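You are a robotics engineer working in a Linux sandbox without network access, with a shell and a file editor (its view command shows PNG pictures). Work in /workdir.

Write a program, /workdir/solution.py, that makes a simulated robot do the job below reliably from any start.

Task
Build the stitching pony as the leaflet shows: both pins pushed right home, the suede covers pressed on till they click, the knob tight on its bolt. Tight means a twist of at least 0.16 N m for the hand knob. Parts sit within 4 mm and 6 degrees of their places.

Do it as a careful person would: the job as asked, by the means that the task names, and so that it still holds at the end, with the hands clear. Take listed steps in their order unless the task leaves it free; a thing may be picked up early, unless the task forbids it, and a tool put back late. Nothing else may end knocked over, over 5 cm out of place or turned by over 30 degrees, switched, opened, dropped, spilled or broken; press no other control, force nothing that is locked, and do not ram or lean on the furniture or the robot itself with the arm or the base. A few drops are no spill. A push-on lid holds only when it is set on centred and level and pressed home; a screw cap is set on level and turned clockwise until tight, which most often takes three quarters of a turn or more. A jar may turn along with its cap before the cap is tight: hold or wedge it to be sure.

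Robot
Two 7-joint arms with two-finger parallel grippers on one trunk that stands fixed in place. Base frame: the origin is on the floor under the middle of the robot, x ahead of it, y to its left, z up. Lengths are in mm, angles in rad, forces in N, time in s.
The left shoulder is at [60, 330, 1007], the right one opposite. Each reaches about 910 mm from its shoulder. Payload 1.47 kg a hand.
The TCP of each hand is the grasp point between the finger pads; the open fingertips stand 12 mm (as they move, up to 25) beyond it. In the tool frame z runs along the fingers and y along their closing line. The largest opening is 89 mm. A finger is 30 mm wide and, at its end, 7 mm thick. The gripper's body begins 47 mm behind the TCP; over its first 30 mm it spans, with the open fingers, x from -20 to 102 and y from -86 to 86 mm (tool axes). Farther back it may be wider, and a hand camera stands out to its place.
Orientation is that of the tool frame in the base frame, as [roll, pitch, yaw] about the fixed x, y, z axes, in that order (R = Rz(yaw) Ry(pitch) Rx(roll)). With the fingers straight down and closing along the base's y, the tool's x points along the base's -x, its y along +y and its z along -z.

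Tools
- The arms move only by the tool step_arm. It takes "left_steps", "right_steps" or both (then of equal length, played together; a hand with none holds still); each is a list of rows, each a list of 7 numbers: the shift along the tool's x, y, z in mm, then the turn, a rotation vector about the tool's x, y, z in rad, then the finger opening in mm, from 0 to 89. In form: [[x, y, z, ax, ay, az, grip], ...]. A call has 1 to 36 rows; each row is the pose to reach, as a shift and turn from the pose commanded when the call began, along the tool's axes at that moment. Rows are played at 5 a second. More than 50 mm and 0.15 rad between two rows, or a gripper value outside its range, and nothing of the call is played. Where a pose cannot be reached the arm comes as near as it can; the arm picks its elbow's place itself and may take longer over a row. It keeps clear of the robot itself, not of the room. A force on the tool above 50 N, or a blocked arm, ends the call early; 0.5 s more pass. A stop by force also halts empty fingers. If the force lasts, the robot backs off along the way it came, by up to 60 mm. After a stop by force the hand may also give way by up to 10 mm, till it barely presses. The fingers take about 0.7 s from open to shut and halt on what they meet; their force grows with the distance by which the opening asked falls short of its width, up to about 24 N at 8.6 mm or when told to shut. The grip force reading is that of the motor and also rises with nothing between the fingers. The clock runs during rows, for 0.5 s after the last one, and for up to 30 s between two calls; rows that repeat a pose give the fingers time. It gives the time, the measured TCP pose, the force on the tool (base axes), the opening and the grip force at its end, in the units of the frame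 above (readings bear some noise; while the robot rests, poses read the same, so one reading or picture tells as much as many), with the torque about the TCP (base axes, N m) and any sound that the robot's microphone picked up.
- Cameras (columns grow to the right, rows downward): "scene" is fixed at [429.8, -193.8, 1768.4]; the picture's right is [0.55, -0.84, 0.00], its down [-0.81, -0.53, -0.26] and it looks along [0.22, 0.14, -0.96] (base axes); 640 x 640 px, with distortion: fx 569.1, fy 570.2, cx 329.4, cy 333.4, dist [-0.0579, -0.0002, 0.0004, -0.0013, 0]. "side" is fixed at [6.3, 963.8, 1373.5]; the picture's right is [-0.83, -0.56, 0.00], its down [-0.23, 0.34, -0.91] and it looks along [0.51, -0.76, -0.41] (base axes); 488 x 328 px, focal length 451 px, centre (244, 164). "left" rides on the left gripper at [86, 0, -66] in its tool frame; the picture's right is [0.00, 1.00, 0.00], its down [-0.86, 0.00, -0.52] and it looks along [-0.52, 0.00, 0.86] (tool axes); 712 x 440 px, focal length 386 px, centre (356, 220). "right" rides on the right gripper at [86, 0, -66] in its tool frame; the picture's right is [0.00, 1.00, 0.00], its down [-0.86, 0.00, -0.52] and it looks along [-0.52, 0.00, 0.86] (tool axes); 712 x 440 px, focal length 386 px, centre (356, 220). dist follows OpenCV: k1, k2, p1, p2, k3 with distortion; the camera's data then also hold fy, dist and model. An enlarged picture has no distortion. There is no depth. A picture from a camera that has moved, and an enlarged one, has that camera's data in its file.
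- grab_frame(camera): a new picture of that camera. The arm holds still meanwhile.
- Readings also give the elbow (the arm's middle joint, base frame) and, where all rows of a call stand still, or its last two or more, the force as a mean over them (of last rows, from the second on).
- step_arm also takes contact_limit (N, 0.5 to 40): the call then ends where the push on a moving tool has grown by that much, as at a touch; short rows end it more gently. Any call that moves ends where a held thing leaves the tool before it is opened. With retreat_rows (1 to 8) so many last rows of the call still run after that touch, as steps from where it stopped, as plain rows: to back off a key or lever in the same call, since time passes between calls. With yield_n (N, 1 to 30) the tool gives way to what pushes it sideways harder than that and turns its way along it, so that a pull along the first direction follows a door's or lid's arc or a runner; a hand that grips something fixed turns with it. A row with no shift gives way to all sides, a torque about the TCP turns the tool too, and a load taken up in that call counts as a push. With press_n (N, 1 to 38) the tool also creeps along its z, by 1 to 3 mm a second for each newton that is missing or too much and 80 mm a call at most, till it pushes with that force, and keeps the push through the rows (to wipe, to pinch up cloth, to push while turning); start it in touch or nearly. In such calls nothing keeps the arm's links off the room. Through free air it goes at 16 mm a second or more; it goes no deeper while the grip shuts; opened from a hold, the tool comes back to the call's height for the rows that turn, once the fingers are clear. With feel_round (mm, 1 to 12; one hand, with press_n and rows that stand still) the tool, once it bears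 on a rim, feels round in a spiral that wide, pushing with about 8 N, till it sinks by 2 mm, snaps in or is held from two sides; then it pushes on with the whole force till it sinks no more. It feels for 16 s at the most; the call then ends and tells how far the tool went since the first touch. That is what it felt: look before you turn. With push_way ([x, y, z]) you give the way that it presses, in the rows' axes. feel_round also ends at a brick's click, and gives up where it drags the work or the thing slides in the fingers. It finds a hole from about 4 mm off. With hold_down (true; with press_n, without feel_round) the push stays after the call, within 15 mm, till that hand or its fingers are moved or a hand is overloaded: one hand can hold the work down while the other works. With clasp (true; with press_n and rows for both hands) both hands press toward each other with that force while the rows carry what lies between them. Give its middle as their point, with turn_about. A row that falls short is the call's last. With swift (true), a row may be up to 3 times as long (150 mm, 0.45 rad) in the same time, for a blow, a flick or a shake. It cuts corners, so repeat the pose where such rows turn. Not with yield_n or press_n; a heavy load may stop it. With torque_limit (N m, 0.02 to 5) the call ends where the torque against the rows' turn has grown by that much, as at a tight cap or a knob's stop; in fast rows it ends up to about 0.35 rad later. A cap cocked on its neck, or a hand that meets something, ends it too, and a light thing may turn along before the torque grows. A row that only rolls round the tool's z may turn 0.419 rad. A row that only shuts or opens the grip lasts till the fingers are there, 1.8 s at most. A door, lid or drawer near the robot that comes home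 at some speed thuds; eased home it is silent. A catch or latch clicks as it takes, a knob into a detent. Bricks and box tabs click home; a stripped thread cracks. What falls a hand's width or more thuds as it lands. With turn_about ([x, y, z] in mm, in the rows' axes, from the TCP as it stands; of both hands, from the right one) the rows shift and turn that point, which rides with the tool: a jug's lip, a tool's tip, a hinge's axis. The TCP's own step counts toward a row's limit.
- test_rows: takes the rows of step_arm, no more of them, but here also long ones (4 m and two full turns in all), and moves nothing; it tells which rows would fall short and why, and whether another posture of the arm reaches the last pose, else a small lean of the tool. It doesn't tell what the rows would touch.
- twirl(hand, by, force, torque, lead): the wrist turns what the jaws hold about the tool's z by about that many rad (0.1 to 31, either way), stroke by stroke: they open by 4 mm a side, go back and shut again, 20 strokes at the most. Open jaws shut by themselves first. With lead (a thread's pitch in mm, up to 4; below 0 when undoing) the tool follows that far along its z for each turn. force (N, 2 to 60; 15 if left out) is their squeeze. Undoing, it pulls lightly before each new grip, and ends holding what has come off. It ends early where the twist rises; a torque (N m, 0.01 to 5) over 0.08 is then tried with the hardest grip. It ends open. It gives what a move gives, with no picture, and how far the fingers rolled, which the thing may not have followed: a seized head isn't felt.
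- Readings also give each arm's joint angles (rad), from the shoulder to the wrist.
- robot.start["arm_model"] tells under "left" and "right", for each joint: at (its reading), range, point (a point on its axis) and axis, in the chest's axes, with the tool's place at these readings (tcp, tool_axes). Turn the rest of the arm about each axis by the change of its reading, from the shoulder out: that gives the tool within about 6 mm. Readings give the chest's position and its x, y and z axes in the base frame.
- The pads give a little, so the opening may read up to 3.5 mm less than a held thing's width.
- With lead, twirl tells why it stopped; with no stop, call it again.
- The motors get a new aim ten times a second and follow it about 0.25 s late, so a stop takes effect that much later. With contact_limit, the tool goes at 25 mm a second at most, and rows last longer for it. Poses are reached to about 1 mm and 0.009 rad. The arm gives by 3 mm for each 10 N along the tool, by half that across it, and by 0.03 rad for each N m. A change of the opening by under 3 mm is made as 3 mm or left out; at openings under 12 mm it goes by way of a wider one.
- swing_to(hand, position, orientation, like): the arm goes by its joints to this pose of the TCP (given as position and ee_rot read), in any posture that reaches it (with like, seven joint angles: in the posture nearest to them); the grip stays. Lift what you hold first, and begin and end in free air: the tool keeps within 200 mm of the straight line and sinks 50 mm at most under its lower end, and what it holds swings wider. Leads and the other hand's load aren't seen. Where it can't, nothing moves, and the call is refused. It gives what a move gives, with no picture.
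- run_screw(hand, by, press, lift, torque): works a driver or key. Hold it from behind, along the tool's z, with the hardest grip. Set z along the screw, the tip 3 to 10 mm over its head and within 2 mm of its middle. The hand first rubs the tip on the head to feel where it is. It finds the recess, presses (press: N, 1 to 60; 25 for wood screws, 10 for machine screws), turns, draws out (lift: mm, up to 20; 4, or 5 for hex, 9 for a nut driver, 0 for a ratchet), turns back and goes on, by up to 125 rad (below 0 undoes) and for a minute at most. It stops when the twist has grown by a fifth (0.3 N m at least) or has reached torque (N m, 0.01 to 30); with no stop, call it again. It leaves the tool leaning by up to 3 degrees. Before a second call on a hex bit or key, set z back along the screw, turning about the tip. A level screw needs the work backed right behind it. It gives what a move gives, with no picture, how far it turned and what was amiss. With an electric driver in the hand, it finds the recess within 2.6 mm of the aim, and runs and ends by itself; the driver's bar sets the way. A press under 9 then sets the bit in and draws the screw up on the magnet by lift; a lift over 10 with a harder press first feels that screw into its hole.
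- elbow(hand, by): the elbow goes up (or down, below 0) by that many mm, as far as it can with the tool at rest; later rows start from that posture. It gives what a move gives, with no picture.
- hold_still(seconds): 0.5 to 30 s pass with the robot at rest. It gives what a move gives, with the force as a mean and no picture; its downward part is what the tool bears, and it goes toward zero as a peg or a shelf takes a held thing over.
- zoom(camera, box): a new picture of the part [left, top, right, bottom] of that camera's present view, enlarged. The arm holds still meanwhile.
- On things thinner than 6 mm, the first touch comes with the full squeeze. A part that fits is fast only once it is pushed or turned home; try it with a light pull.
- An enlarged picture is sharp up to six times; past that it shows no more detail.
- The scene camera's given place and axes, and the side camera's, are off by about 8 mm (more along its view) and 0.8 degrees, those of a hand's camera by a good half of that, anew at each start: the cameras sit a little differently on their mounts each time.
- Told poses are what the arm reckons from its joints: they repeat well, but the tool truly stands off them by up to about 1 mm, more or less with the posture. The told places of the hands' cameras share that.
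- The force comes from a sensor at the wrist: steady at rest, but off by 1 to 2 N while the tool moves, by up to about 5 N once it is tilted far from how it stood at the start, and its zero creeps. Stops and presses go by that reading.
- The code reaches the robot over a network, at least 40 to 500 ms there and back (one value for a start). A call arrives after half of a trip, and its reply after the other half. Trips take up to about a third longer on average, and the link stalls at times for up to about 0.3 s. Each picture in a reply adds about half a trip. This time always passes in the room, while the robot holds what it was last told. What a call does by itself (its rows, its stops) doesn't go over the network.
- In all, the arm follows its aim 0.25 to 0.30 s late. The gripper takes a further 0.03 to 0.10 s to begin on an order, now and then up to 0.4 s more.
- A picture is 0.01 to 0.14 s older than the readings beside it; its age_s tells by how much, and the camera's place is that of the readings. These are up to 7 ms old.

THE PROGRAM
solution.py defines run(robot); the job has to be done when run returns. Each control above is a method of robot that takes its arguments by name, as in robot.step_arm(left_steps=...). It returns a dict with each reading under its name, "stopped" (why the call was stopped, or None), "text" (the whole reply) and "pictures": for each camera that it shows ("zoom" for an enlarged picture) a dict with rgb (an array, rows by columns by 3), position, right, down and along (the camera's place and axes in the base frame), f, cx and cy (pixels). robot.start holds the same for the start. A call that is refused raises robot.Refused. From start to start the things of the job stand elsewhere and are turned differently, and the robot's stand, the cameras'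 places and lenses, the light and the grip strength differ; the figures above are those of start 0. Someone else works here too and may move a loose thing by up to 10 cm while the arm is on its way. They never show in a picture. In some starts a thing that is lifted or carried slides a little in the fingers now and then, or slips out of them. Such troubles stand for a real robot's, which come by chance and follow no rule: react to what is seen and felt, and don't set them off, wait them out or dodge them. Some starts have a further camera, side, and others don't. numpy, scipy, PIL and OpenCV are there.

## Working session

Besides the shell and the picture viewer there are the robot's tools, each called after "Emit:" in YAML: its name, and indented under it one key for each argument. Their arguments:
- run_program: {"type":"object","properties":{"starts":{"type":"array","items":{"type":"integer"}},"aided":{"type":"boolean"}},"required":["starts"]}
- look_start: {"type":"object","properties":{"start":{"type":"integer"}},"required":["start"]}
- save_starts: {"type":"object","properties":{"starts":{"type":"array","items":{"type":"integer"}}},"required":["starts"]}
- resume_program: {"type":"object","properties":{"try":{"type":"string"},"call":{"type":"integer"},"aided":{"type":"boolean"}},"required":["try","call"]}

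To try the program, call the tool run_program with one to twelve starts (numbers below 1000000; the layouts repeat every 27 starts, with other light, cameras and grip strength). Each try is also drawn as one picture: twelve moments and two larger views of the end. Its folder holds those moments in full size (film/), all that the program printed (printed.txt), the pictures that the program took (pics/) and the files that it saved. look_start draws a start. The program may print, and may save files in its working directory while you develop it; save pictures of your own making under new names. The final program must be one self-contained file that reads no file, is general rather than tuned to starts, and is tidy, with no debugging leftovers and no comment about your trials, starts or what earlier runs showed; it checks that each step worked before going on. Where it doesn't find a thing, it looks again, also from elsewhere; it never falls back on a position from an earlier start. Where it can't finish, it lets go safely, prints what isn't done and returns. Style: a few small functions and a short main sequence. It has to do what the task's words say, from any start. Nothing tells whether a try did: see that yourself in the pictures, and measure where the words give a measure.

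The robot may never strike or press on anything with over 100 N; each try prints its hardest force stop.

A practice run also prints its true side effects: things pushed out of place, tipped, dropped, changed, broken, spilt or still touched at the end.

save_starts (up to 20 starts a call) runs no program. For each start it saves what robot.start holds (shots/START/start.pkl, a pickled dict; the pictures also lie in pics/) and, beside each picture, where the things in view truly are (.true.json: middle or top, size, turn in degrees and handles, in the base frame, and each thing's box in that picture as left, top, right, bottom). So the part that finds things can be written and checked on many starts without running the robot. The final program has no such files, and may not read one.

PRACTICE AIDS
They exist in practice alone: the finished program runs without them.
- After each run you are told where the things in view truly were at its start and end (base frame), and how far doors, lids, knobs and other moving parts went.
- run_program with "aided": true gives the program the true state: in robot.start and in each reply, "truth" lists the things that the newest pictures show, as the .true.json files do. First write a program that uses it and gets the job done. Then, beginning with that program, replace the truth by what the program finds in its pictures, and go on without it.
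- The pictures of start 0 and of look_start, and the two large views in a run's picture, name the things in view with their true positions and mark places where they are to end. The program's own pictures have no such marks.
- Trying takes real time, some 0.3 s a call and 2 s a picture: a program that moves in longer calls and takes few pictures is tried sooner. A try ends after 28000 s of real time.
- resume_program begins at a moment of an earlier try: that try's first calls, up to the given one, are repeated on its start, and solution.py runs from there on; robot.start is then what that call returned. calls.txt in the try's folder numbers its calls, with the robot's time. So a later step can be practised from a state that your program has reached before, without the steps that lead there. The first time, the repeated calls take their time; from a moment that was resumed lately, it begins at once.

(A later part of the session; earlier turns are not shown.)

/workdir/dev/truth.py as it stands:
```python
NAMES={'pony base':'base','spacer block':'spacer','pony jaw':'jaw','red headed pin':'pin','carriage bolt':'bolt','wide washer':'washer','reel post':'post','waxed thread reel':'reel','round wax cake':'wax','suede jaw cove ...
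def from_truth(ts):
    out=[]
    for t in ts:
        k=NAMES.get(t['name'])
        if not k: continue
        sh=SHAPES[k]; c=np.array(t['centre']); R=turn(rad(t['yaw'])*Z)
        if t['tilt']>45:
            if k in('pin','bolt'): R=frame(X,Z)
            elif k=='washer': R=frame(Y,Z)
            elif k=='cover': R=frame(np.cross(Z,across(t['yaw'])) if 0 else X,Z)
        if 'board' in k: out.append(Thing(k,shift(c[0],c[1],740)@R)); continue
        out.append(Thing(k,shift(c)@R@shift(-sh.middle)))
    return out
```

```bash
cd /workdir && cat src/z_main.py src/k_fitting.py
```

```text
# ---------------------------------------------------------------- the job

ORDER = ("spacer", "jaw", "pin", "cover", "bolt", "washer", "knob", "wax", "post", "reel")


def set_down(arm):
    """Put the load on a free spot, or failing that right below."""
    thing, choice = arm.load, (inv(arm.hold)[None], np.array([arm.span]), np.zeros(1))
    seats = {seat.station(arm, thing, choice): seat for seat in stages(arm.cell, thing)}
    for station, seat in seats.items():
        station.prices += seat.price / 2
    with contextlib.suppress(Trouble):
        if seats and (plan := cheapest([(station, station) for station in seats])):
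            put(plan, seats[plan.target])
    if arm.load:
        arm.line(shift(0, 0, TABLE - arm.T[2, 3]) @ arm.aim, 4, contact_limit=5)
        let_go(arm)


def clear_hands(cell):
    """Let go of everything safely and park the arms."""
    for arm in sorted(cell.arms, key=lambda arm: bool(arm.load)):
        arm.reserve()
        if arm.span is not None and (not arm.load or arm.load.fast):
            let_go(arm)
        elif not arm.parked:
            arm.back_off()
        if arm.load:
            set_down(arm)
        with contextlib.suppress(Trouble):
            arm.park()
    for arm in cell.arms:
        arm.park()


def fetch(cell, thing, seats):
    """Move a part to one of the seats; failing that, to a stage for a new grasp, or else move aside what is in its way."""
    other = burden(cell, thing)
    found = not other and plan_move(cell, thing, seats)
    if not found and (other := other or neighbour(cell, thing)):
        locate(cell, thing := other)
        found = plan_move(cell, thing, [])
    if not found:
        raise Trouble(f"no hand can get at the {thing.kind}")
    pick(found[0], thing)
    put(*found)
    return found[1]


def lay_base(cell):
    """Turn the base so that each hand can work on one of its ends. Gives whether it lies so."""
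    locate(cell, cell.base)
    seats = base_seats(cell)
    if base_price(cell, cell.base.T) < seats[0].price + 1.5:
        cell.base.place = np.eye(4)
        return True
    fetch(cell, cell.base, seats)


def install(cell, kind):
    """Work on the next loose part of this kind. Gives whether none is left."""
    thing, seats = next_part(cell, kind)
    locate(cell, thing)
    seat = min(seats, key=lambda seat: seat.short(thing))
    if not thing.fast and (seat.short(thing) > 3.5 or kind == "knob"):
        seat = fetch(cell, thing, seats)
        if seat not in seats:
            return False
    if kind == "knob":
        tighten(cell, thing, seat)
    elif not thing.fast and seat.short(thing) < 8 and (kind == "cover" or kind in ("pin", "bolt") and seat.short(thing) > 1.5):
        press(cell, thing, seat)
    if not thing.fast and (seat.short(thing) > 3.5 or kind == "cover"):
        raise Trouble(f"the {kind} isn't home")
    if kind != "knob":
        thing.T = cell.base.T @ seat.place
    cell.add(thing, seat.place)
    return not cell.loose(kind)


def persist(cell, step, *arguments):
    """Repeat a step until it tells that it is done, and start afresh after each trouble."""
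    troubled = False
    for _ in range(14):
        try:
            if troubled:
                clear_hands(cell)
                if cell.built("base"):
                    locate(cell, cell.base)
            troubled = False
            if step(cell, *arguments):
                return
        except Trouble as trouble:
            print(f"Starting this step afresh: {trouble}")
            troubled = True
    raise Trouble("it failed too often")


def run(robot):
    cell = Cell(robot)
    try:
        persist(cell, survey)
        persist(cell, lay_base)
        for kind in ORDER:
            persist(cell, install, kind)
        print("The pony is built.")
    except Trouble as trouble:
        print(f"Stopped, as {trouble}. Not done:", ", ".join(kind for kind in ORDER if len(cell.built(kind)) < PARTS.count(kind)))
    with contextlib.suppress(Trouble):
        clear_hands(cell)


# ---------------------------------------------------------------- fitting parts

PROBES = np.vstack([0 * Z, ring(1.3, 0, 5)[[0, 2, 4, 1, 3]], ring(2.5, 0, 7)[[3, 0, 4, 1, 5, 2, 6]]])
CLICK = 32
PITCH, TIGHT = 1.5, 0.28


def push(arm, tool, axis, force, pace=1.6):
    """Go along the axis through the tool pose until the push has grown by the force."""
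    return arm.line(shift((4 + 0.3 * force) * axis) @ tool, pace, contact_limit=force)


def insert(arm, seat, aim):
    """Push the load into its seat; where it bears on a rim, measure again and try a little to the side."""
    thing, out = arm.load, seat.depth + 4
    force, enough = (10, 10) if thing.kind == "cover" and seat.host else (6, 5)
    for probe in PROBES if seat.host else PROBES[:2]:
        see_load(arm, see_seat(arm, seat))
        tool = shift(apply(frame(seat.axis, X), probe) * (1 if out > seat.depth - 4 else 0.5)) @ aim()
        if gap(apply(tool, hand_points(arm.width, 4)), arm.obstacles()).min() < -2 - seat.spare:
            raise Trouble(f"the {thing.kind} sits askew in the hand")
        arm.line(shift(-out * seat.axis) @ tool, 6)
        push(arm, tool, seat.axis, force)
        if seat.short(thing) < enough:
            see_load(arm, see_seat(arm, seat))
        if seat.short(thing) < enough:
            return
        out = min((apply(seat.T, thing.shape.middle) - thing.middle) @ seat.axis, seat.depth + 1) + 4
        arm.line(shift(-4 * seat.axis) @ arm.aim, 3)
    raise Trouble(f"the {thing.kind} doesn't go in")


def screw(arm, angle, pace, lead=PITCH, **options):
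    """Roll the tool by the angle, following the thread. Gives how far it turned, and whether that was stopped."""
    start, angles = arm.aim, np.linspace(0, angle, int(abs(angle) / pace) + 2)[1:]
    stopped = arm.play([start @ turn(a * Z) @ shift(0, 0, lead * a / 2 / np.pi) for a in angles], **options)
    return rotvec(inv(start) @ arm.aim)[2], bool(stopped)


def start_thread(arm):
    """Turn the knob under a light push until a light pull shows that the thread has taken it."""
    start = arm.aim
    for force in (5, 8, 12):
        turned, _ = screw(arm, STROKE, 0.2, press_n=force)
        arm.load.fast = bool(arm.line(arm.aim @ shift(0, 0, -force - 7), 1.5, contact_limit=force + 2))
        if arm.load.fast:
            return
        screw(arm, -turned, 0.3)
        push(arm, start, start[:3, 2], 4)
    raise Trouble("the thread doesn't take the knob")


def put(plan, seat):
    """Carry the load to its seat and fit it there, while the other hand holds against a sideways push."""
    arm, thing = plan.arm, plan.arm.load
    spin = min(SYMMETRIES[thing.kind], key=lambda S: norm(rotvec(inv(seat.T @ S) @ plan.end @ arm.hold)))

    def aim():
        return seat.T @ spin @ inv(arm.hold)

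    arm.go(*plan.target.path(aim())[::-1])
    arm.reserve(*plan.target.path(aim()))
    if seat.host:
        watch(arm, seat)
    if seat.steady:
        see_load(arm, see_seat(arm, seat))
        steady(arm.other, seat.steady)
    try:
        insert(arm, seat, aim)
        if seat.host and thing.kind == "cover":
            push(arm, aim(), seat.axis, CLICK, 1)
        if seat.host and thing.kind == "knob":
            start_thread(arm)
    except Trouble:
        if arm.load:
            arm.line(plan.target.path(aim())[-1], 5)
        raise
    withdraw(arm, thing, seat)


def withdraw(arm, thing, seat):
    """Take both hands off, and look where the part has come to rest."""
    for hand in (arm, arm.other):
        if hand.span is not None:
            let_go(hand)
    if seat.carrier:
        views, home = see_seat(arm, seat), seat.T @ frame(Z, (inv(seat.T) @ thing.T)[:3, 0])
        home = min(home @ SYMMETRIES[thing.kind], key=lambda T: norm(rotvec(inv(T) @ thing.T)))
        recheck(arm.cell, thing, views, trust(0.02, 1), [shift(-by * seat.axis) @ home for by in np.arange(-10, seat.depth, 5)])


def pokes(thing, seat):
    """The poses of the shut hand, in the part's frame, at which the fingertips bear on the middle of the part's back."""
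    axis, tools = seat.T[:3, :3].T @ seat.axis, []
    back = thing.shape.middle + axis * ((thing.shape.corners - thing.shape.middle) @ axis).min()
    for way, spin in itertools.product(np.vstack([Z, ring(0.35, 1, 8), ring(0.7, 1, 8)]), spins(12)):
        T = frame(axis, X + Y) @ frame(way, X) @ spin
        tips = apply(T, fingers(0).corners)
        tools.append(shift(back - tips[tips @ axis > (tips @ axis).max() - 0.4].mean(0)) @ T)
    return np.array(tools), np.zeros(len(tools)), 6 * (1 - np.array(tools)[:, :3, 2] @ axis)


def press(cell, thing, seat):
    """Push a part right home with the fingertips."""
    stations = [seat.station(arm, thing, pokes(thing, seat)) for arm in seat.arms]
    if not (plan := cheapest([(station, station) for station in stations])):
        raise Trouble(f"no hand can press on the {thing.kind}")
    arm, hover, poke = plan.arm, plan.start @ shift(0, 0, -HOVER), inv(seat.T) @ plan.start
    arm.other.park()
    arm.open(0)
    arm.go(hover, plan.start)
    arm.reserve(hover, plan.start)
    if seat.steady:
        steady(arm.other, seat.steady)
    see_seat(arm, seat)
    arm.line(shift(-STANDOFF * seat.axis) @ seat.T @ poke, 15)
    pressed = push(arm, seat.T @ poke, seat.axis, CLICK if thing.kind == "cover" else 10, 1)
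    short = ((seat.T @ poke)[:3, 3] - arm.T[:3, 3]) @ seat.axis
    arm.line(shift(-STANDOFF * seat.axis) @ seat.T @ poke, 5)
    arm.line(hover, 15)
    arm.reserve()
    thing.T = shift((seat.short(thing) - short) * seat.axis) @ thing.T
    withdraw(arm, thing, seat)
    thing.fast = thing.kind == "cover" and bool(pressed) and short < 2


def twist_tight(arm):
    """Turn the held knob stroke by stroke, slowly once it is snug, until the wrist feels the twist."""
    snug, idle = False, arm.read("moment")
    for _ in range(30):
        turned = 0
        while turned < STROKE - 0.03:
            angle, stopped = screw(arm, 0.08, 0.045) if snug else screw(arm, STROKE - turned, 0.3, torque_limit=0.15)
            turned, snug, twist = turned + angle, snug or stopped, (idle - arm.read("moment")) @ arm.T[:3, 2]
            if twist > TIGHT:
                return
        arm.open(opening(arm.span))
        screw(arm, -turned, 0.4, 0)
        snug, idle = twist > 0.1, arm.read("moment")
        arm.open(0)
        if abs(arm.width - arm.span) > 5:
            raise Trouble("the hand lost its hold on the knob")
    raise Trouble("the knob doesn't get tight")


def tighten(cell, knob, seat):
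    """Screw the knob tight while the other hand holds the bolt's head."""
    (arm,), spin = seat.arms, inv(seat.T) @ knob.T
    knob.T = seat.T @ frame(Z, spin[:3, 0], spin[2, 3] * Z)
    steady(arm.other, seat.steady)
    station = seat.station(arm, knob, T=knob.T)
    if not (plan := cheapest([(station, station)])):
        raise Trouble("no hand can get at the knob")
    grasp = grip(plan, knob)
    try:
        twist_tight(arm)
    finally:
        knob.T = arm.T @ inv(grasp)
    withdraw(arm, knob, seat)
```

```bash
cd /workdir && cat dev/debug.py dev/build.py && cat src/f_arms.py
```

```text
import os,sys,time,pickle,traceback
exec(open('/workdir/dev/truth.py').read())
np.set_printoptions(precision=1,suppress=True,linewidth=200)
class D: n=0; cell=None; depth=0; truth=[]; pics=0
LOG=open('log.txt','w')
def say(*a):
    print(f"[{D.n} {D.cell.state['clock']:.0f}s c{time.process_time():.0f}]"+' '*D.depth,*a,file=LOG,flush=True)
_print=print
def print(*a,**k):
    if 'file' not in k: say('PRINT',*a)
    _print(*a,**k)
REC=open('rec.pkl','wb')
def rec(**k): pickle.dump(dict(k,n=D.n),REC); REC.flush()
def slim(cell): return {k:v for k,v in cell.state.items() if k.startswith(('left_','right_','clock'))}
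def wrap(name,owner=None):
    def deco(f):
        old=getattr(owner,name) if owner else globals()[name]
        def new(*a,**k): return f(old,*a,**k)
        setattr(owner,name,new) if owner else globals().__setitem__(name,new)
    return deco
@wrap('call',Cell)
def _(old,cell,c,**k):
    D.n+=1; D.cell=cell; before={a.name:(a.joints,a.aim) for a in cell.arms}; t0=cell.state['clock']
    try: r=old(cell,c,**k)
    except Trouble as e: say('REFUSED',str(e)[:150]); rec(what='refused',control=c,args=k,before=before,text=str(e)); raise
    if r.get('pictures'): D.pics+=1; rec(what='picture',k=D.pics,cam=k['camera'],pic={a:b for a,b in list(r['pictures'].values())[0].items() if a!='rgb'},state=slim(cell))
    else: rec(what='move',control=c,args=k,before=before,state=slim(cell),dt=cell.state['clock']-t0,stopped=r['stopped'])
    if r.get('truth'): D.truth=r['truth']
    extra=' | '.join(l for l in r['text'].split('\n') if l and not l.startswith(('left_','right_','clock','chest','right joints','left joints','taken','truth')))
    if extra and (c=='step_arm' or c=='swing_to' and r['stopped']): say('  >',extra.split('; the commanded')[0].replace('the force on the tool changed by as much as was asked','CONTACT')[:260])
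    return r
def terr(t):
    c=[np.array(x['centre']) for x in D.truth if NAMES.get(x['name'])==t.kind]
    return f" true{t.middle-min(c,key=lambda p:norm(p-t.middle))}" if c else ''
def shot(views,things,tag,but=()):
    ims=[]
    for v in views[:4]:
        im=np.clip(255*(v.levels[0]/255.)**0.75,0,255).astype(np.uint8); im=cv2.resize(im,None,fx=1.5,fy=1.5,interpolation=cv2.INTER_CUBIC)
        for t,col in zip(things,((0,255,0),(0,200,255),(255,0,255),(255,255,0))*5):
            P=apply(t.T,t.shape.outline(apply(inv(t.T),v.eye))[:,:3])
            if not len(P): continue
            P=P[in_sight(P,v.eye,[o for o in D.cell.known(t,*but)+v.blockers])]; uv,z=v.project(P)
            for u in (uv[(z>20)&v.covers(uv)]+.5)*1.5-.5: cv2.circle(im,(int(u[0]*16),int(u[1]*16)),16,col,-1,cv2.LINE_AA,4)
        ims.append(im if im.shape[0]<=660 else cv2.resize(im,(im.shape[1]*660//im.shape[0],660),interpolation=cv2.INTER_AREA))
    if ims: cv2.imwrite(f'd{D.n:04d}_{tag}.jpg',np.hstack([np.pad(i,((0,660-i.shape[0]),(0,0),(0,0))) for i in ims])[...,::-1],[1,85])
@wrap('__init__',View)
def _(old,v,*a,**k): old(v,*a,**k); v.k=D.pics
def pack(t): return (t.kind,t.T,t.place,t.sure,t.fast)
def dump(what,views,t,**k):
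    c=D.cell; rec(what=what,views=[(v.k,v.lens.T,v.lens.kind) for v in views],things=[pack(x) for x in c.things],thing=pack(t),index=c.things.index(t) if t in c.things else None,truth=D.truth,arms=[(a.T,a.hold,a.span,a.load and c.things.index(a.load)) for a in c.arms],**k)
def delta(t,T0): return f"d{t.middle-apply(T0,t.shape.middle)} r{np.degrees(rotvec(t.T@inv(T0)))}"
def share(t,views): c,o=D.cell.looks_of(t); m=confirmed(c,views,o); return f"share {m.mean():.2f}/{len(m)}"
@wrap('find')
def _(old,kind,views,*a,**k):
    t,s=old(kind,views,*a,**k); dump('find',views,t,area=a[0],share=s); say('find',kind,t.middle,'up',t.T[2,:3].round(2).tolist(),f'{s:.2f}',len(views),'views'+terr(t))
    if D.depth and len(views)<=4: shot(views,[t],'find_'+kind.replace(' ','_'),[x for x in D.cell.things if x not in a[1]])
    return t,s
@wrap('recheck')
def _(old,cell,t,views,*a):
    T0=t.T; dump('recheck',views,t,weight=a[0],poses=a[1:])
    try: old(cell,t,views,*a)
    finally: say('recheck',t.kind,delta(t,T0),share(t,views),len(views),'views'+terr(t)); (shot(views,[t],'re_'+t.kind.replace(' ','_')) if t.place is None else 0)
@wrap('see_load')
def _(old,arm,views):
    t=arm.load; T0=t.T; dump('load',views,t,arm=arm.name); old(arm,views); R=arm.T[:3,:3]
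    say('load',t.kind,'tool d',(t.middle-apply(T0,t.shape.middle))@R,'r',np.degrees(rotvec(t.T@inv(T0)))@R,share(t,views),len(views),'views'+terr(t))
    shot(views,[t]+[x for x in D.cell.built('base',*RESTS) if norm(x.middle-t.middle)<300],'load_'+t.kind)
@wrap('push')
def _(old,arm,tool,axis,force,pace=1.6):
    r=old(arm,tool,axis,force,pace); e=arm.T[:3,3]-tool[:3,3]
    say(f'push {force} short {-e@axis:.1f} side',e-axis*(e@axis),'F',arm.read('force'),'w',arm.read('width'),'stopped' if r else 'FREE'); return r
@wrap('screw')
def _(old,arm,angle,*a,**k):
    r=old(arm,angle,*a,**k); say(f"screw {angle:.2f} -> {r[0]:.2f} Mz {arm.read('moment')@arm.T[:3,2]:.3f} F",arm.read('force')@arm.T[:3,:3],'w',arm.read('width'),'at',arm.T[:3,3],'q7',arm.joints[6].round(2),'elbow',arm.read('elbow')); return r
@wrap('grip')
def _(old,plan,t):
    say('grip',t.kind,plan.arm.name,f'price {plan.price:.1f} w {plan.width}','z',plan.start[:3,2].round(2).tolist(),'->',plan.end[:3,2].round(2).tolist(),'local',(inv(t.T)@plan.start)[:3,3])
    try: return old(plan,t)
    finally: say(' width',plan.arm.read('width'),'F',plan.arm.read('force'))
@wrap('withdraw')
def _(old,arm,t,seat):
    old(arm,t,seat); say(f'rest {t.kind} short {seat.short(t):.1f} fast {t.fast}')
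@wrap('swing',Arm)
def _(old,arm,goal):
    t=arm.cell.state['clock']; old(arm,goal); e=np.abs(arm.joints-goal).max()
    d=norm(arm.chain.forward(arm.joints)[1]-arm.chain.forward(goal)[1],axis=1).max()
    if d>60: say(f'swing {arm.name} ended {e:.1f} rad, {d:.0f} mm off')
def nest(name):
    @wrap(name)
    def _(old,*a,**k):
        say(name.upper(),*[x.kind if isinstance(x,(Thing,Seat)) else x for x in a if isinstance(x,(Thing,Seat,str))],*[f'STAGE {x.T[:3,3]} up{x.T[2,:3]}' for x in a if isinstance(x,Seat) and x.carrier is not D.cell.base]); D.depth+=1
        try: return old(*a,**k)
        finally: D.depth-=1
for name in ('locate','put','steady','press','tighten','set_down','clear_hands','install','lay_base'): nest(name)
def keep(cell):
    T=cell.things
    pickle.dump(dict(n=D.n,things=[(t.kind,t.T,t.place,t.sure,t.fast) for t in T],arms=[(a.lens.T,a.lens.grey,a.grip,a.mount,a.aim) for a in cell.arms],scene=(cell.scene.lens.T,cell.scene.lens.grey),start=D.start,state={k:v for k,v in cell.state.items() if k!='pictures'}),open(f'ck{D.n}.pkl','wb'))
    say('checkpoint',D.n)
def restore(robot,path):
    d=pickle.load(open(path,'rb')); now=dict(robot.start); robot.start.update(d['start']); D.start=d['start']; cell=D.cell=Cell(robot); D.n=d['n']; cell.state.update(d['state']); cell.state.update(now)
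    for k,T,p,s,f in d['things']: t=Thing(k,T); t.place,t.sure,t.fast=p,s,f; cell.things.append(t)
    cell.base=cell.things[0]; [cell.add(t,t.place) for t in cell.built(*RESTS)[:1]]; cell.scene.lens.T,cell.scene.lens.grey=d['scene']
    for a,x in zip(cell.arms,d['arms']): a.lens.T,a.lens.grey,a.grip,a.mount,a.aim=x; a.T=a.reading()
    return cell
@wrap('clear_hands')
def _(old,cell):
    D.troubles=getattr(D,'troubles',0)+1
    if D.troubles>getattr(D,'most',9) or cell.state['clock']>2000: raise SystemExit('dev stop')
    old(cell)
@wrap('persist')
def _(old,cell,step,*a):
    if getattr(D,'resumed',0) and (step is survey or step is lay_base and cell.built('base') or a and not cell.loose(*a)): return
    if getattr(D,'stop',None) in a: raise Trouble('dev stop')
    old(cell,step,*a); keep(cell)
@wrap('run')
def _(old,robot):
    global Cell
    if RESUME:
        cell=restore(robot,RESUME); rec(what='start',start=D.start); D.resumed=1; Cell=lambda r:cell
    else:
        rec(what='start',start={k:v for k,v in robot.start.items() if k!='truth'}); D.start={k:v for k,v in robot.start.items() if k!='truth'}; D.cell=type('C',(),dict(state=robot.start))
    try: old(robot)
    except SystemExit: _print('DEV STOP')
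    except Exception: say(traceback.format_exc()); _print('CRASH',traceback.format_exc()[-300:])
    import resource; _print('cpu',round(time.process_time()),'MB',resource.getrusage(0).ru_maxrss//1024)
RESUME=None
import glob,sys
def source(extra=(),main=True):
    fs=sorted(glob.glob('/workdir/src/*.py'))
    if not main: fs=[f for f in fs if 'z_main' not in f]
    return ''.join(open(f).read() for f in fs)+''.join('\n\n'+open(f).read() for f in extra)
if __name__=='__main__':
    open('/workdir/solution.py','w').write(source(sys.argv[1:]))


# ---------------------------------------------------------------- the arms

class Trouble(Exception):
    """A step didn't work."""


class Refusal(Trouble):
    """The robot wouldn't carry out a call."""


class Cell:
    """The robot's last readings and what is known of the things on the table."""

    def __init__(self, robot):
        self.robot, self.state, self.things = robot, dict(robot.start), []
        self.left, self.right = self.arms = Arm(self, "left"), Arm(self, "right")
        self.left.other, self.right.other = self.right, self.left
        self.scene, self.random = View(robot.start["pictures"]["scene"], lens()), np.random.default_rng(0)

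    def call(self, control, **arguments):
        try:
            reply = getattr(self.robot, control)(**arguments)
        except self.robot.Refused as refusal:
            raise Refusal(f"{control} was refused: {refusal}") from None
        self.state.update(reply)
        return reply

    def known(self, *but):
        return [thing for thing in self.things if thing.sure and thing not in but]

    def loose(self, *kinds):
        return [thing for thing in self.things if thing.kind in kinds and thing.place is None]

    def built(self, *kinds):
        return [thing for thing in self.things if thing.kind in kinds and thing.place is not None]

    def riders(self, thing):
        return self.built(*RESTS) if thing.kind == "base" else []

    def looks_of(self, thing):
        """A copy of the thing to look for, in one piece with what is built on it, and the other things that may hide it."""
        riders = self.riders(thing)
        return Thing(thing.kind, thing.T, self.pony if riders else None), self.known(thing, *riders)

    def add(self, part, place):
        """Note that a part is built."""
        part.place = place
        parts = [(inv(self.base.T) @ thing.T, thing.shape) for thing in self.built("base", *RESTS)]
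        self.pony = Shape([apply(T, hull.points) for T, shape in parts for hull in shape.hulls],
                          [(apply(T, loop), T[:3, :3] @ normal) for T, shape in parts for loop, normal in shape.marks])

    def move(self, thing, T):
        """Note a thing's new pose; what is built on it goes with it."""
        for rider in self.riders(thing):
            rider.T = T @ inv(thing.T) @ rider.T
        thing.T = T

    def picture(self, middle, radius):
        """What the fixed camera sees round a point."""
        pixel, depth = self.scene.project(middle)
        half = radius * self.scene.f / depth
        corners = np.clip([pixel - half, pixel + half], 0, self.scene.levels[0].shape[1::-1])
        picture = self.call("zoom", camera="scene", box=corners.astype(int).ravel().tolist())["pictures"]["zoom"]
        return View(picture, self.scene.lens, self.left.body() + self.right.body())


class Arm:
    def __init__(self, cell, name):
        self.cell, self.name, self.lens = cell, name, lens()
        self.chain = Chain(cell.state["arm_model"][name], cell.state["chest position"])
        self.grip, self.load, self.hold, self.span, self.claim = 89.0, None, None, None, []
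        self.T = self.aim = self.reading()
        self.mount = inv(self.T) @ View(cell.state["pictures"][name], self.lens).told

    def read(self, key):
        return np.array(self.cell.state[f"{self.name}_{key}"])

    def reading(self):
        return pose(Rotation.from_euler("xyz", self.read("ee_rot")).as_matrix(), self.read("position"))

    @property
    def joints(self):
        return self.read("joint angles")

    @property
    def width(self):
        return int(np.clip(self.read("width").round(), 0, 89))

    def body(self):
        balls = Balls(self.chain.forward(self.joints)[1], Chain.RADII)
        return [Thing("arm", np.eye(4), balls), Thing("palm", self.T, palm(self.width)), Thing("fingers", self.T, fingers(self.width))]

    def reserve(self, *poses):
        """Keep the other arm out of the room that this one needs to go to these poses."""
        self.claim = [part.at(shift(T[:3, 3] - self.T[:3, 3]) @ part.T) for T in poses for part in self.body()]

    def obstacles(self, *but):
        return self.cell.known(self.load, *but) + self.other.body() + self.other.claim

    def carry(self, thing):
        self.load, self.hold = thing, thing and inv(self.T) @ thing.T

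    def settle(self, T):
        """Note where the tool is, and with it the load, unless that has slipped out."""
        self.T = T
        if self.load:
            self.load.T = T @ self.hold
            if self.width < max(self.span - 6, self.span / 2):
                lost, self.load, self.span = self.load, None, None
                lost.sure = False
                raise Trouble(f"the {lost.kind} slipped out of the {self.name} hand")

    def step(self, poses, **options):
        """Play the poses in one call. Gives the reason if that ended early."""
        start, end = self.aim, poses[-1]
        rows = [[*D[:3, 3].tolist(), *rotvec(D).tolist(), self.grip] for D in inv(start) @ poses]
        reply = self.cell.call("step_arm", **{self.name + "_steps": rows}, **options)
        T, way, stopped = self.reading(), end[:3, 3] - start[:3, 3], reply["stopped"]
        if stopped and "row's line" in stopped:
            self.aim = blend(start, end, (T[:3, 3] - start[:3, 3]) @ way / (way @ way + 1e-9))
        elif stopped or "press_n" in options or norm(T[:3, 3] - end[:3, 3]) > 6 or norm(rotvec(inv(T) @ end)) > 0.05:
            self.aim, stopped = T, stopped or "out of reach" in reply["text"] and "a pose was out of reach"
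        elif end is not start:
            self.aim = blend(end, T, 0.3)
        if self.load and "snap" in reply["text"]:
            self.load.fast = True
        self.settle(T)
        return stopped

    def play(self, poses, **options):
        for chunk in np.array_split(poses, (len(poses) + 35) // 36):
            if stopped := self.step(chunk, **options):
                return stopped

    def line(self, T, pace=35, **options):
        """Move straight to the pose, by so many mm a row."""
        D = inv(self.aim) @ T
        count = int(max(norm(D[:3, 3]) / pace, norm(rotvec(D)) / 0.12)) + 1
        return self.play([blend(self.aim, T, (k + 1) / count) for k in range(count)], **options)

    def open(self, width):
        if width != self.grip:
            self.grip = float(width)
            self.step([self.aim])

    def posture(self, poses, obstacles):
        """The price and joint angles of the best posture at the first pose from which the other poses can follow."""
        prices, later = np.zeros(1), None
        for T in poses[::-1]:
            joints = self.chain.inverse(T)[::2]
            if not len(joints):
                return np.inf, None
            balls = self.chain.forward(joints)[1]
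            room = (gap(balls, obstacles, 110) - Chain.RADII).min(1)
            own = self.chain.awkwardness(joints, balls) + np.where(room > 4, np.maximum(40 - room, 0) / 15, np.inf)
            prices = own / len(poses) + (0 if later is None else (prices + 2 * cdist(joints, later, "chebyshev") ** 2).min(1))
            later = joints
        best = (prices + 0.08 * np.abs(later - self.joints).sum(1)).argmin()
        return prices[best], later[best]

    def room(self, tools, obstacles):
        """The least gap between the hand or its load and the obstacles, at each of these poses."""
        points = hand_points(self.width, 14)
        if self.load:
            points = np.r_[points, apply(self.hold, self.load.shape.spread(10))]
        return gap(carry(tools, points), obstacles).min(1)

    def clearance(self, joints, obstacles):
        tools, balls = self.chain.forward(joints)
        return np.minimum(self.room(tools, obstacles), (gap(balls, obstacles, 100) - Chain.RADII).min(1))

    def route(self, goal):
        """Postures that lead to the goal with room to spare all the way."""
        start, obstacles = self.joints, self.obstacles()
        ends = self.clearance(np.array([start, goal]), obstacles)

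        @functools.cache
        def free(a, b, room):
            joints = np.linspace(nodes[a], nodes[b], int(np.abs(nodes[b] - nodes[a]).max() / 0.04) + 4)
            away = np.array([np.abs(joints - end).max(1) for end in (start, goal)])
            needed = np.minimum((ends[:, None] - 2 + 1.3 * room * away).min(0), room)
            return all((self.clearance(joints[k::4], obstacles) >= needed[k::4]).all() for k in (2, 0, 1, 3))

        nodes, blocked = [start, goal, self.chain.rest], collections.defaultdict(list)
        for end, lift in itertools.product((start, goal, (start + goal) / 2), ((0, 0, 50), (-20, 0, 120), (-90, 0, 220))):
            found = self.chain.inverse(shift(lift) @ self.chain.forward(end)[0])
            nodes += list(found[np.argsort(norm(found - end, axis=1))[:1]])
        for spread, room in ((0.2, 22), (0.3, 22), (0.45, 22), (0.6, 22), (0.3, 12), (0.8, 12), (0.8, 12)):
            lengths = cdist(nodes, nodes) + 0.3
            for _ in range(60):
                for a, b in blocked[room]:
                    lengths[a, b] = lengths[b, a] = np.inf
                route, before = [0], dijkstra(lengths, indices=1, return_predecessors=True)[1]
                while before[route[-1]] >= 0:
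                    route.append(before[route[-1]])
                if route[-1] != 1:
                    break
                bad = next((edge for edge in zip(route, route[1:]) if not free(*edge, room)), None)
                if not bad:
                    return [nodes[k] for k in route]
                blocked[room].append(bad)
            random = self.cell.random
            more = start + random.random((40, 1)) * (goal - start) + random.normal(0, spread, (40, 7))
            more = more[self.chain.allows(more)]
            nodes += list(more[self.clearance(more, obstacles) >= 30][:12]) if len(more) else []
        raise Trouble(f"the {self.name} arm finds no free way")

    def trace(self, goal):
        """The tool's poses, a row apart, on the way of the joints to a posture."""
        tools = self.chain.forward(np.linspace(self.joints, goal, 200))[0]
        turns = np.arccos(np.clip((np.einsum("nij,nij->n", tools[1:, :3, :3], tools[:-1, :3, :3]) - 1) / 2, -1, 1))
        lengths = np.maximum(norm(np.diff(tools[:, :3, 3], axis=0), axis=1) / 44, turns / 0.125)
        lengths = np.cumsum(np.maximum(lengths, np.abs(goal - self.joints).max() / 199 / 0.18))
        return tools[np.searchsorted(lengths, np.linspace(0, lengths[-1], int(lengths[-1]) + 2))]

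    def legs(self, route):
        """Postures along the route, so close that the tool goes nearly straight between them and the robot seeks no way of its own."""
        for a, b in zip(route, route[1:]):
            points = self.chain.forward(np.linspace(a, b, 9))[0][:, :3, 3]
            bow = points - np.linspace(points[0], points[-1], 9)
            yield from np.linspace(a, b, int(np.sqrt(max(norm(bow, axis=1).max() / 70, -bow[:, 2].min() / 20))) + 2)[1:]

    def swing(self, goal):
        """Travel to a posture by the joints; where that is refused, lead the tool along the same way."""
        for joints in self.legs(self.route(goal)):
            T = self.chain.forward(joints)[0]
            try:
                stopped = self.cell.call("swing_to", hand=self.name, position=T[:3, 3].tolist(), like=joints.tolist(),
                                         orientation=Rotation.from_matrix(T[:3, :3]).as_euler("xyz").tolist())["stopped"]
                self.aim = self.reading()
                self.settle(self.aim)
            except Refusal:
                stopped = self.play(self.trace(joints))
            if stopped:
                raise Trouble(f"the {self.name} arm was stopped: {stopped}")

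    def go(self, *poses, but=()):
        """Travel to the first pose, in a posture that also suits the others."""
        price, joints = self.posture(poses, self.obstacles(*but))
        if price == np.inf:
            raise Trouble(f"a pose is beyond the {self.name} arm")
        self.swing(joints)

    @property
    def parked(self):
        return norm(self.T[:3, 3] - self.chain.forward(self.chain.rest)[0][:3, 3]) < 30

    def park(self):
        if not self.parked:
            self.swing(self.chain.rest)

    def back_off(self):
        """Move a little way up or back, to where there is the most room."""
        ways = unit([Z, Z - 0.9 * self.T[:3, 2], -self.T[:3, 2]])
        way = max(ways, key=lambda way: self.room([shift(k * way) @ self.T for k in (4, 8, 15, 25, 50)], self.obstacles()).sum())
        self.line(shift(50 * way) @ self.aim, 5, contact_limit=15)

    def picture(self):
        view = View(self.cell.call("grab_frame", camera=self.name)["pictures"][self.name], self.lens)
        self.settle(view.told @ inv(self.mount))
        view.blockers = self.body()[2:] + self.other.body()
        return view

    def look(self, target, distance, direction=Z):
        """Bring the camera to where it sees the target from about this distance and direction."""
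        obstacles, options = self.obstacles(), []
        screens = [t for t in obstacles if t not in self.other.claim and gap(target, [t], table=False) > 5]
        sides = np.vstack([Z] + [ring(np.sin(a), np.cos(a), 16) for a in rad([15, 30, 45, 60, 75])])
        eyes = np.vstack([target + k * distance * sides for k in (1, 1.25, 1.6)])
        prices = 3 * norm(unit(eyes - target) - unit(direction), axis=1) + 2 * norm(eyes - target, axis=1) / distance
        prices += [5 * (not in_sight(target[None], eye, screens, 4)[0]) for eye in eyes]
        rolls = spins(12) @ turn(-0.15 * X) @ inv(CAMERA)
        tools = (np.array([frame(target - eye, X, eye) for eye in eyes])[:, None] @ rolls).reshape(-1, 4, 4)
        prices = np.repeat(prices, len(rolls)) + self.chain.strain(tools) + np.maximum(-tools[:, 2, 0], 0)
        prices += 0.15 * (3 - np.einsum("nij,ij->n", tools[:, :3, :3], self.T[:3, :3]))
        prices[gap(carry(tools, hand_points(self.width, 24)), obstacles).min(1) < 28] = np.inf
        for k in np.argsort(prices)[:300]:
            if len(options) < 14 and prices[k] < np.inf:
                price, joints = self.posture([tools[k]], obstacles)
                if price < np.inf:
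                    options.append((price + prices[k] + 0.3 * norm(joints - self.joints), joints))
        if not options:
            raise Trouble(f"the {self.name} camera finds no view")
        self.swing(min(options, key=lambda option: option[0])[1])
        return self.picture()
```

```bash
cd /workdir && cat src/i_seats.py src/j_hands.py
```

```text
# ---------------------------------------------------------------- where the parts go

# On the base: the place, the way in, how deep that is, the part that receives it and the one to hold against the push.
FITS = {
    "spacer": (shift(0, 0, 18), -Z, 40, "base", None),
    "jaw": (shift(-23.3, 0, 26), -Z, 48, "base", None),
    "pin": (frame(X, Y, (-43.6, 12, 43)), X, 74, "base", "base"),
    "cover": (shift(-9.3, 0, 196), -Z, 20, "jaw", None),
    "bolt": (frame(X, Y, (-31.3, 0, 126)), X, 85.5, "jaw", "base"),
    "washer": (frame(X, Y, (34.1, 0, 126)), -X, 22.9, "bolt", "bolt"),
    "knob": (frame(X, Y, (46.5, 0, 126)), -X, 7.7, "bolt", "bolt"),
    "wax": (shift(100, 0, 6), -Z, 12, "base", None),
    "post": (shift(-100, 0, 6), -Z, 12, "base", None),
    "reel": (shift(-100, 0, 18), -Z, 58, "post", None)}
SPARE = {"washer": 3.3}  # how far the fingers may keep a part from its place
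STANDOFF = 14
STROKE = rad(120)

# Where the boards hold parts: the board, the place on it and how deep that is.
HOLDERS = {
    "jaw": [("jaw board", shift(x, 85, 9) @ S, 28) for x in (-70, 20) for S in spins(2)],
    "pin": [("jaw board", frame(X, Z, (-75, -25, 25)), 6), ("parts board", frame(-X, Z, (69.7, -95, 25)), 6)],
    "bolt": [("jaw board", frame(X, Z, (-46, -95.3, 25)), 6)],
    "washer": [("parts board", frame(X, Z, (-75.5, -15, 23)), 7)]}

# Which of its own directions may point up when a part is set down for a new grasp, if not just z.
STANDS = {"spacer": (Z, -Z, X, Y), "cover": (Z, -Z, X), "pin": (X, Z), "bolt": (X, Z), "knob": (Z, -Z), "post": (Z, X)}


class Seat:
    """A place for a part, on a carrier or else on the table. The host is the part that receives it."""

    def __init__(self, cell, kind, place, carrier=None, way=-Z, depth=0, host=None, steady=None, price=0):
        self.kind, self.place, self.carrier, self.way, self.depth = kind, place, carrier, way, depth
        self.host, self.steady, self.price = host or carrier, steady, price
        self.spare = SPARE.get(kind, 0) if host else 0
        self.arms = cell.arms if not steady else [cell.left if self.axis[1] < 0 else cell.right]

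    @property
    def axis(self):
        return self.carrier.T[:3, :3] @ self.way if self.carrier else self.way

    @property
    def T(self):
        T = self.carrier.T @ self.place if self.carrier else self.place
        if self.host is self.carrier:
            return T
        return shift(apply(self.host.T @ inv(self.carrier.T @ self.host.place), self.mouth(T)) - self.mouth(T)) @ T

    def mouth(self, T):
        """Where the part first meets its host on the way to this pose."""
        return T[:3, 3] + self.axis * ((SHAPES[self.kind].corners @ T[:3, :3].T @ self.axis).max() - self.depth)

    def short(self, thing):
        """How far the part stands out of the seat; infinite if it isn't in line with it."""
        short = (apply(self.T, thing.shape.middle) - thing.middle) @ self.axis
        stray = thing.shape.distance(apply(inv(self.T) @ shift(short * self.axis) @ thing.T, thing.shape.corners)).max()
        return short if stray < 6 and short > -14 else np.inf

    def station(self, arm, thing, choice=None, T=None):
        T = shift(-self.spare * self.axis) @ (self.T if T is None else T)
        station = Station(arm, thing, T, -(self.depth + STANDOFF) * self.axis, choice)
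        if self.kind == "knob" and self.steady:
            off_axis = norm(np.cross(station.tools[..., :3, 3] - self.T[:3, 3], self.axis), axis=-1)
            station.prices[(off_axis > 1) | (station.tools[..., :3, 2] @ self.axis < 0.999)] = np.inf
            station.stroke = STROKE
        return station


def open_seats(cell, kind):
    """The places on the pony where a part of this kind is still missing."""
    place, way, depth, host, steady = FITS[kind]
    seats = []
    for S in spins(PARTS.count(kind)):
        if not any(np.allclose(thing.place, S @ place) for thing in cell.built(kind)):
            hosts = sorted(cell.built(host), key=lambda thing: norm((thing.place - S @ place)[:3, 3]))
            seats.append(Seat(cell, kind, S @ place, cell.base, apply(S, way), depth, hosts[0], steady and cell.built(steady)[0]))
    return seats


def base_price(cell, T):
    """How ill a pose suits the base: it is best between the boards and across the robot, with the post's end to the left."""
    (front, middle), (post,), (x, y, z) = table_front(cell), cell.loose("post"), T[:3, 3]
    room = gap(apply(T, cell.base.shape.spread(6)), cell.known(cell.base), 20, False).min()
    askew = norm(rotvec(T @ turn(np.pi / 2 * Z))) + abs(z - TABLE) / 10
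    return (abs(x - max(front + 75, 530)) / 25 + abs(y - middle) / 30 + 8 * askew + max(70 - abs(x - post.middle[0]), 0) / 20
            + (20 / room if room > 3 else 50))


def base_seats(cell):
    front, middle = table_front(cell)
    poses = [shift(max(front + 75, 530) + x, middle + y, TABLE) @ turn((yaw - np.pi / 2) * Z)
             for x, y, yaw in itertools.product(range(-20, 200, 10), range(-30, 31, 10), (0, -0.15, 0.15))]
    return sorted([Seat(cell, "base", T, price=base_price(cell, T)) for T in poses], key=lambda seat: seat.price)[:3]


def standing(shape, up):
    """The pose in which the shape rests at the origin on the side opposite to up."""
    planes, weight = ConvexHull(shape.corners).equations, shape.skin.mean(0)
    down = planes[(planes[:, :3] @ up / -(planes[:, :3] @ weight + planes[:, 3])).argmin(), :3]
    T = inv(frame(-down, X + Y + Z, shape.middle))
    return shift(0, 0, -lowest(shape, T[None])[0]) @ T


def free_spots(cell, thing):
    """Points on the table or on a board, in different regions, each with the radius of the free room round it."""
    front, middle = table_front(cell)
    origin, free = np.array([front, middle - 500]), np.pad(np.ones((240, 498), np.uint8), 1)
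    for other in cell.known(thing):
        for k, hull in enumerate(other.shape.hulls):
            outline = cv2.convexHull(((apply(other.T, hull.points)[:, :2] - origin)[:, ::-1] / 2).astype(np.int32))
            cv2.drawContours(free, [outline], 0, 0, 1 if other.kind in BOARDS and k == 0 else cv2.FILLED)
    room = 2 * cv2.distanceTransform(free, cv2.DIST_L2, 5).ravel()
    points = origin + 2 * np.indices(free.shape).reshape(2, -1).T
    anchors = [(540, middle + y) for y in (-330, -180, 180, 330)] + [(660, middle + y) for y in (-130, 0, 130)]
    for k in {(np.minimum(room, 65) - norm(points - anchor, axis=1) / 4).argmax() for anchor in anchors}:
        on_board = gap(np.r_[points[k], TABLE + 4], boards(cell), table=False) < 0
        yield np.r_[points[k], TABLE + 9 * on_board], room[k]


def stages(cell, thing):
    """Seats where a part can wait for a new grasp."""
    if thing is cell.base:
        return base_seats(cell)
    seats, spots = [], list(free_spots(cell, thing))
    for up in STANDS.get(thing.kind, (Z,)):
        T = standing(thing.shape, up)
        radius = norm(apply(T, thing.shape.corners)[:, :2], axis=1).max()
        tippy = apply(T, thing.shape.corners)[:, 2].max() / radius / 2
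        seats += [Seat(cell, thing.kind, shift(spot) @ S @ T, price=tippy + 60 / room)
                  for spot, room in spots if room > radius + 6 for S in spins(12)]
    for kind, place, depth in HOLDERS.get(thing.kind, ()):
        seat = Seat(cell, thing.kind, place, cell.loose(kind)[0], depth=depth)
        if seat.short(thing) > 5 and gap(apply(seat.T, thing.shape.skin), cell.known(thing, seat.carrier), table=False).min() > 4:
            seats.append(seat)
    return seats


def plan_via_stage(cell, thing, starts, ends):
    """A plan that sets the part down so that a second grasp can serve one of the end stations, or at least is likelier to."""
    def outlook(seat):
        there, on = (min([(offers[seat][s.arm] + s.prices.min(0)).min() for s in stations], default=0) for stations in (starts, ends))
        return seat.price + there + min(on, 12 + sum(min(offer.min(), 5) for offer in offers[seat].values()))

    seats, fallback = stages(cell, thing), None
    offers = {seat: {arm: seat.station(arm, thing).prices.min(0) + grasps(thing.kind)[2] for arm in cell.arms} for seat in seats}
    for seat in seats:
        seat.price += cell.random.random()
    for _ in range(min(len(seats), 16)):
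        seats.remove(seat := min(seats, key=outlook))
        stations = {arm: seat.station(arm, thing) for arm in cell.arms}
        if plan := cheapest([(start, stations[start.arm]) for start in starts]):
            if not ends or cheapest([(stations[end.arm], end) for end in ends]):
                return plan, seat
            fallback = fallback or (plan, seat)
        for other in seats:
            other.price += norm(apply(other.T, thing.shape.middle) - apply(seat.T, thing.shape.middle)) < 30
    return fallback


def way_out(thing, seats):
    """The shift that frees a part: back along its way in if it is part way into a seat, else upward."""
    for seat in seats:
        if seat.short(thing) < seat.depth:
            return -(seat.depth + STANDOFF - seat.short(thing)) * seat.axis
    return 60 * Z


def plan_move(cell, thing, seats):
    """A plan that takes the part to the first of the seats that one grasp can serve, else to a stage, and that seat."""
    starts = {arm: Station(arm, thing, thing.T, way_out(thing, seats)) for arm in cell.arms}
    ends = [[seat.station(arm, thing) for arm in seat.arms] for seat in seats]
    for seat, stations in zip(seats, ends):
        if plan := cheapest([(starts[end.arm], end) for end in stations]):
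            return plan, seat
    return plan_via_stage(cell, thing, list(starts.values()), ends and ends[0])


def burden(cell, thing):
    """A loose part that lies on this one, if there is any."""
    rising = carry([shift(0, 0, z) @ thing.T for z in (6, 12, 20, 30)], thing.shape.skin)
    for other in cell.loose(*RESTS):
        if other is not thing and other.sure and gap(rising, [other], table=False).min() < min(gap(apply(thing.T, thing.shape.skin), [other], table=False).min() - 1, -2):
            return other


def neighbour(cell, thing):
    """A loose part that stands close to this one, if there is any."""
    near = [other for other in cell.loose(*RESTS) if other is not thing and other.sure
            and gap(apply(thing.T, thing.shape.skin), [other], 40, False).min() < 35]
    return near[cell.random.integers(len(near))] if near else None


def next_part(cell, kind):
    """The loose part of this kind to take next, and the open seats in the order that leaves its twin the nearer one."""
    def rank(thing):
        entered = any(seat.short(thing) < seat.depth for seat in seats)
        return not entered, not thing.sure, bool(burden(cell, thing)), thing.T[2, 2] > 0.995, -thing.T[2, 0]

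    seats = open_seats(cell, kind)
    thing, *twins = sorted(cell.loose(kind), key=rank)
    sign, point = (-1, twins[0].middle) if twins and twins[0].sure else (1, thing.middle)
    return thing, sorted(seats, key=lambda seat: sign * norm(seat.T[:3, 3] - point))


# ---------------------------------------------------------------- taking, measuring and letting go

NUDGED = trust((0.004, 0.004, 0.03), (2, 2, 1))
DRIFT = trust(0.002, 1)
FINE = (4, 2.5, 1.5, 1.2)


def recheck(cell, thing, views, weight, poses=()):
    """Correct a thing's pose by the views, and make sure that it is still there, or at one of the other poses."""
    copy, others = cell.looks_of(thing)
    copy = best_fit([copy, *map(copy.at, poses)], views, weight, FINE, others).thing
    fit({copy: weight, **{view.lens: DRIFT for view in views if view.lens.kind == "own lens"}}, views, FINE[1:], others)
    if (confirmed(copy, views, others) - 0.42).sum() < -5:
        thing.sure = thing.place is not None
        raise Trouble(f"the {thing.kind} isn't where it was")
    cell.move(thing, copy.T)


def see_load(arm, views):
    """Measure how the load sits between the fingers: about as it did, unless the pictures clearly show that it has slid."""
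    thing, pads, others = arm.load, (fingertip(arm.span) - 8) * Z, arm.cell.known(arm.load)
    slips = [np.eye(4)] + [turn(s * angle * Y, pads) for s in SIDES for angle in (0.15, 0.35)]
    slips += [shift(6 * s * way) for s in SIDES for way in (X, Z)]
    weight = trust((0.03, 0.12, 0.03), (3, 0.5, 3), arm.T, apply(arm.T, pads) - thing.middle)
    kept = best_fit([thing.at(thing.T)], views, 20 * weight, FINE, others)
    slid = best_fit([thing.at(arm.T @ slip @ arm.hold) for slip in slips], views, weight, FINE, others, thing)
    thing.T = (slid if slid.evidence > kept.evidence + 8 else kept).thing.T
    arm.carry(thing)


def see_seat(arm, seat):
    """Measure the seat's carrier and host in new pictures, and give these."""
    cell, views, mouth = arm.cell, [arm.picture()], seat.mouth(seat.T)
    if seat.carrier:
        views += [] if arm.other.parked else [arm.other.picture()]
        if in_sight(mouth[None], cell.scene.eye, arm.body()[:2] + arm.other.body()[:2], 5)[0]:
            views.append(cell.picture(mouth, 120))
        for view in views[1:]:
            view.lens = Thing("own lens", view.lens.T, view.lens.shape)
        recheck(cell, seat.carrier, views, NUDGED, [shift(by * seat.axis) @ seat.carrier.T for by in (6, 12) if seat.steady])
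    if seat.host is not seat.carrier:
        seat.host.T = seat.carrier.T @ seat.host.place
        recheck(cell, seat.host, views, trust(0.015, 0.5, lever=seat.host.T[:3, 3] - seat.host.middle))
    return views


def watch(arm, seat):
    """Bring the idle hand's camera to where it sees the seat's mouth from the side that the working hand's camera can't tell."""
    mouth, side = seat.mouth(seat.T), arm.T[:3, 1] if seat.axis[2] < -0.5 else np.cross(Z, seat.axis)
    side = unit(side * (1, 1, 0)) * np.sign(side @ (arm.other.chain.shoulder - mouth))
    with contextlib.suppress(Trouble):
        arm.other.look(mouth - 12 * seat.axis, 190, side + 0.45 * Z + 0.5 * unit(arm.T[:3, 2] * (1, 1, 0)) * (not seat.steady))


def grip(plan, thing):
    """Shut the hand on a thing as planned, after a last look at it."""
    arm, grasp = plan.arm, inv(thing.T) @ plan.start
    arm.open(opening(plan.width))
    arm.go(*plan.source.path(plan.start), but=[thing])
    recheck(arm.cell, thing, [arm.picture()], trust(0.02, 1))
    tool = thing.T @ grasp
    arm.line(tool @ shift(0, 0, -30), 20) or arm.line(tool, 4, contact_limit=7)
    if norm((arm.T - tool)[:3, 3]) < 3:
        arm.open(0)
        if abs(arm.width - plan.width) < 3.5:
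            arm.span = arm.width
            return grasp
    arm.open(opening(plan.width))
    arm.line(tool @ shift(0, 0, -HOVER), 15)
    raise Trouble(f"the {arm.name} hand got no good hold on the {thing.kind}")


def pick(plan, thing):
    arm = plan.arm
    arm.other.park()
    grasp = grip(plan, thing)
    thing.T = arm.T @ inv(grasp)
    arm.carry(thing)
    if stopped := arm.line(shift(plan.source.way) @ arm.aim, 8):
        raise Trouble(f"the {thing.kind} doesn't come free: {stopped}")
    see_load(arm, [arm.picture()])


def steady(arm, thing):
    """Hold a part of the pony, with the fingers side by side so that they don't lift it."""
    station = Station(arm, thing, thing.T, 0 * Z)
    station.prices += 3 * np.abs(station.tools[..., 2, 1])
    if not (plan := cheapest([(station, station)])):
        raise Trouble(f"the {arm.name} hand can't get at the {thing.kind}")
    grip(plan, thing)
    arm.reserve(arm.T)


def let_go(arm):
    width, arm.span = arm.span, None
    arm.carry(None)
    arm.open(opening(width))
    arm.line(arm.aim @ shift(0, 0, -HOVER), 12)
    arm.reserve()
```

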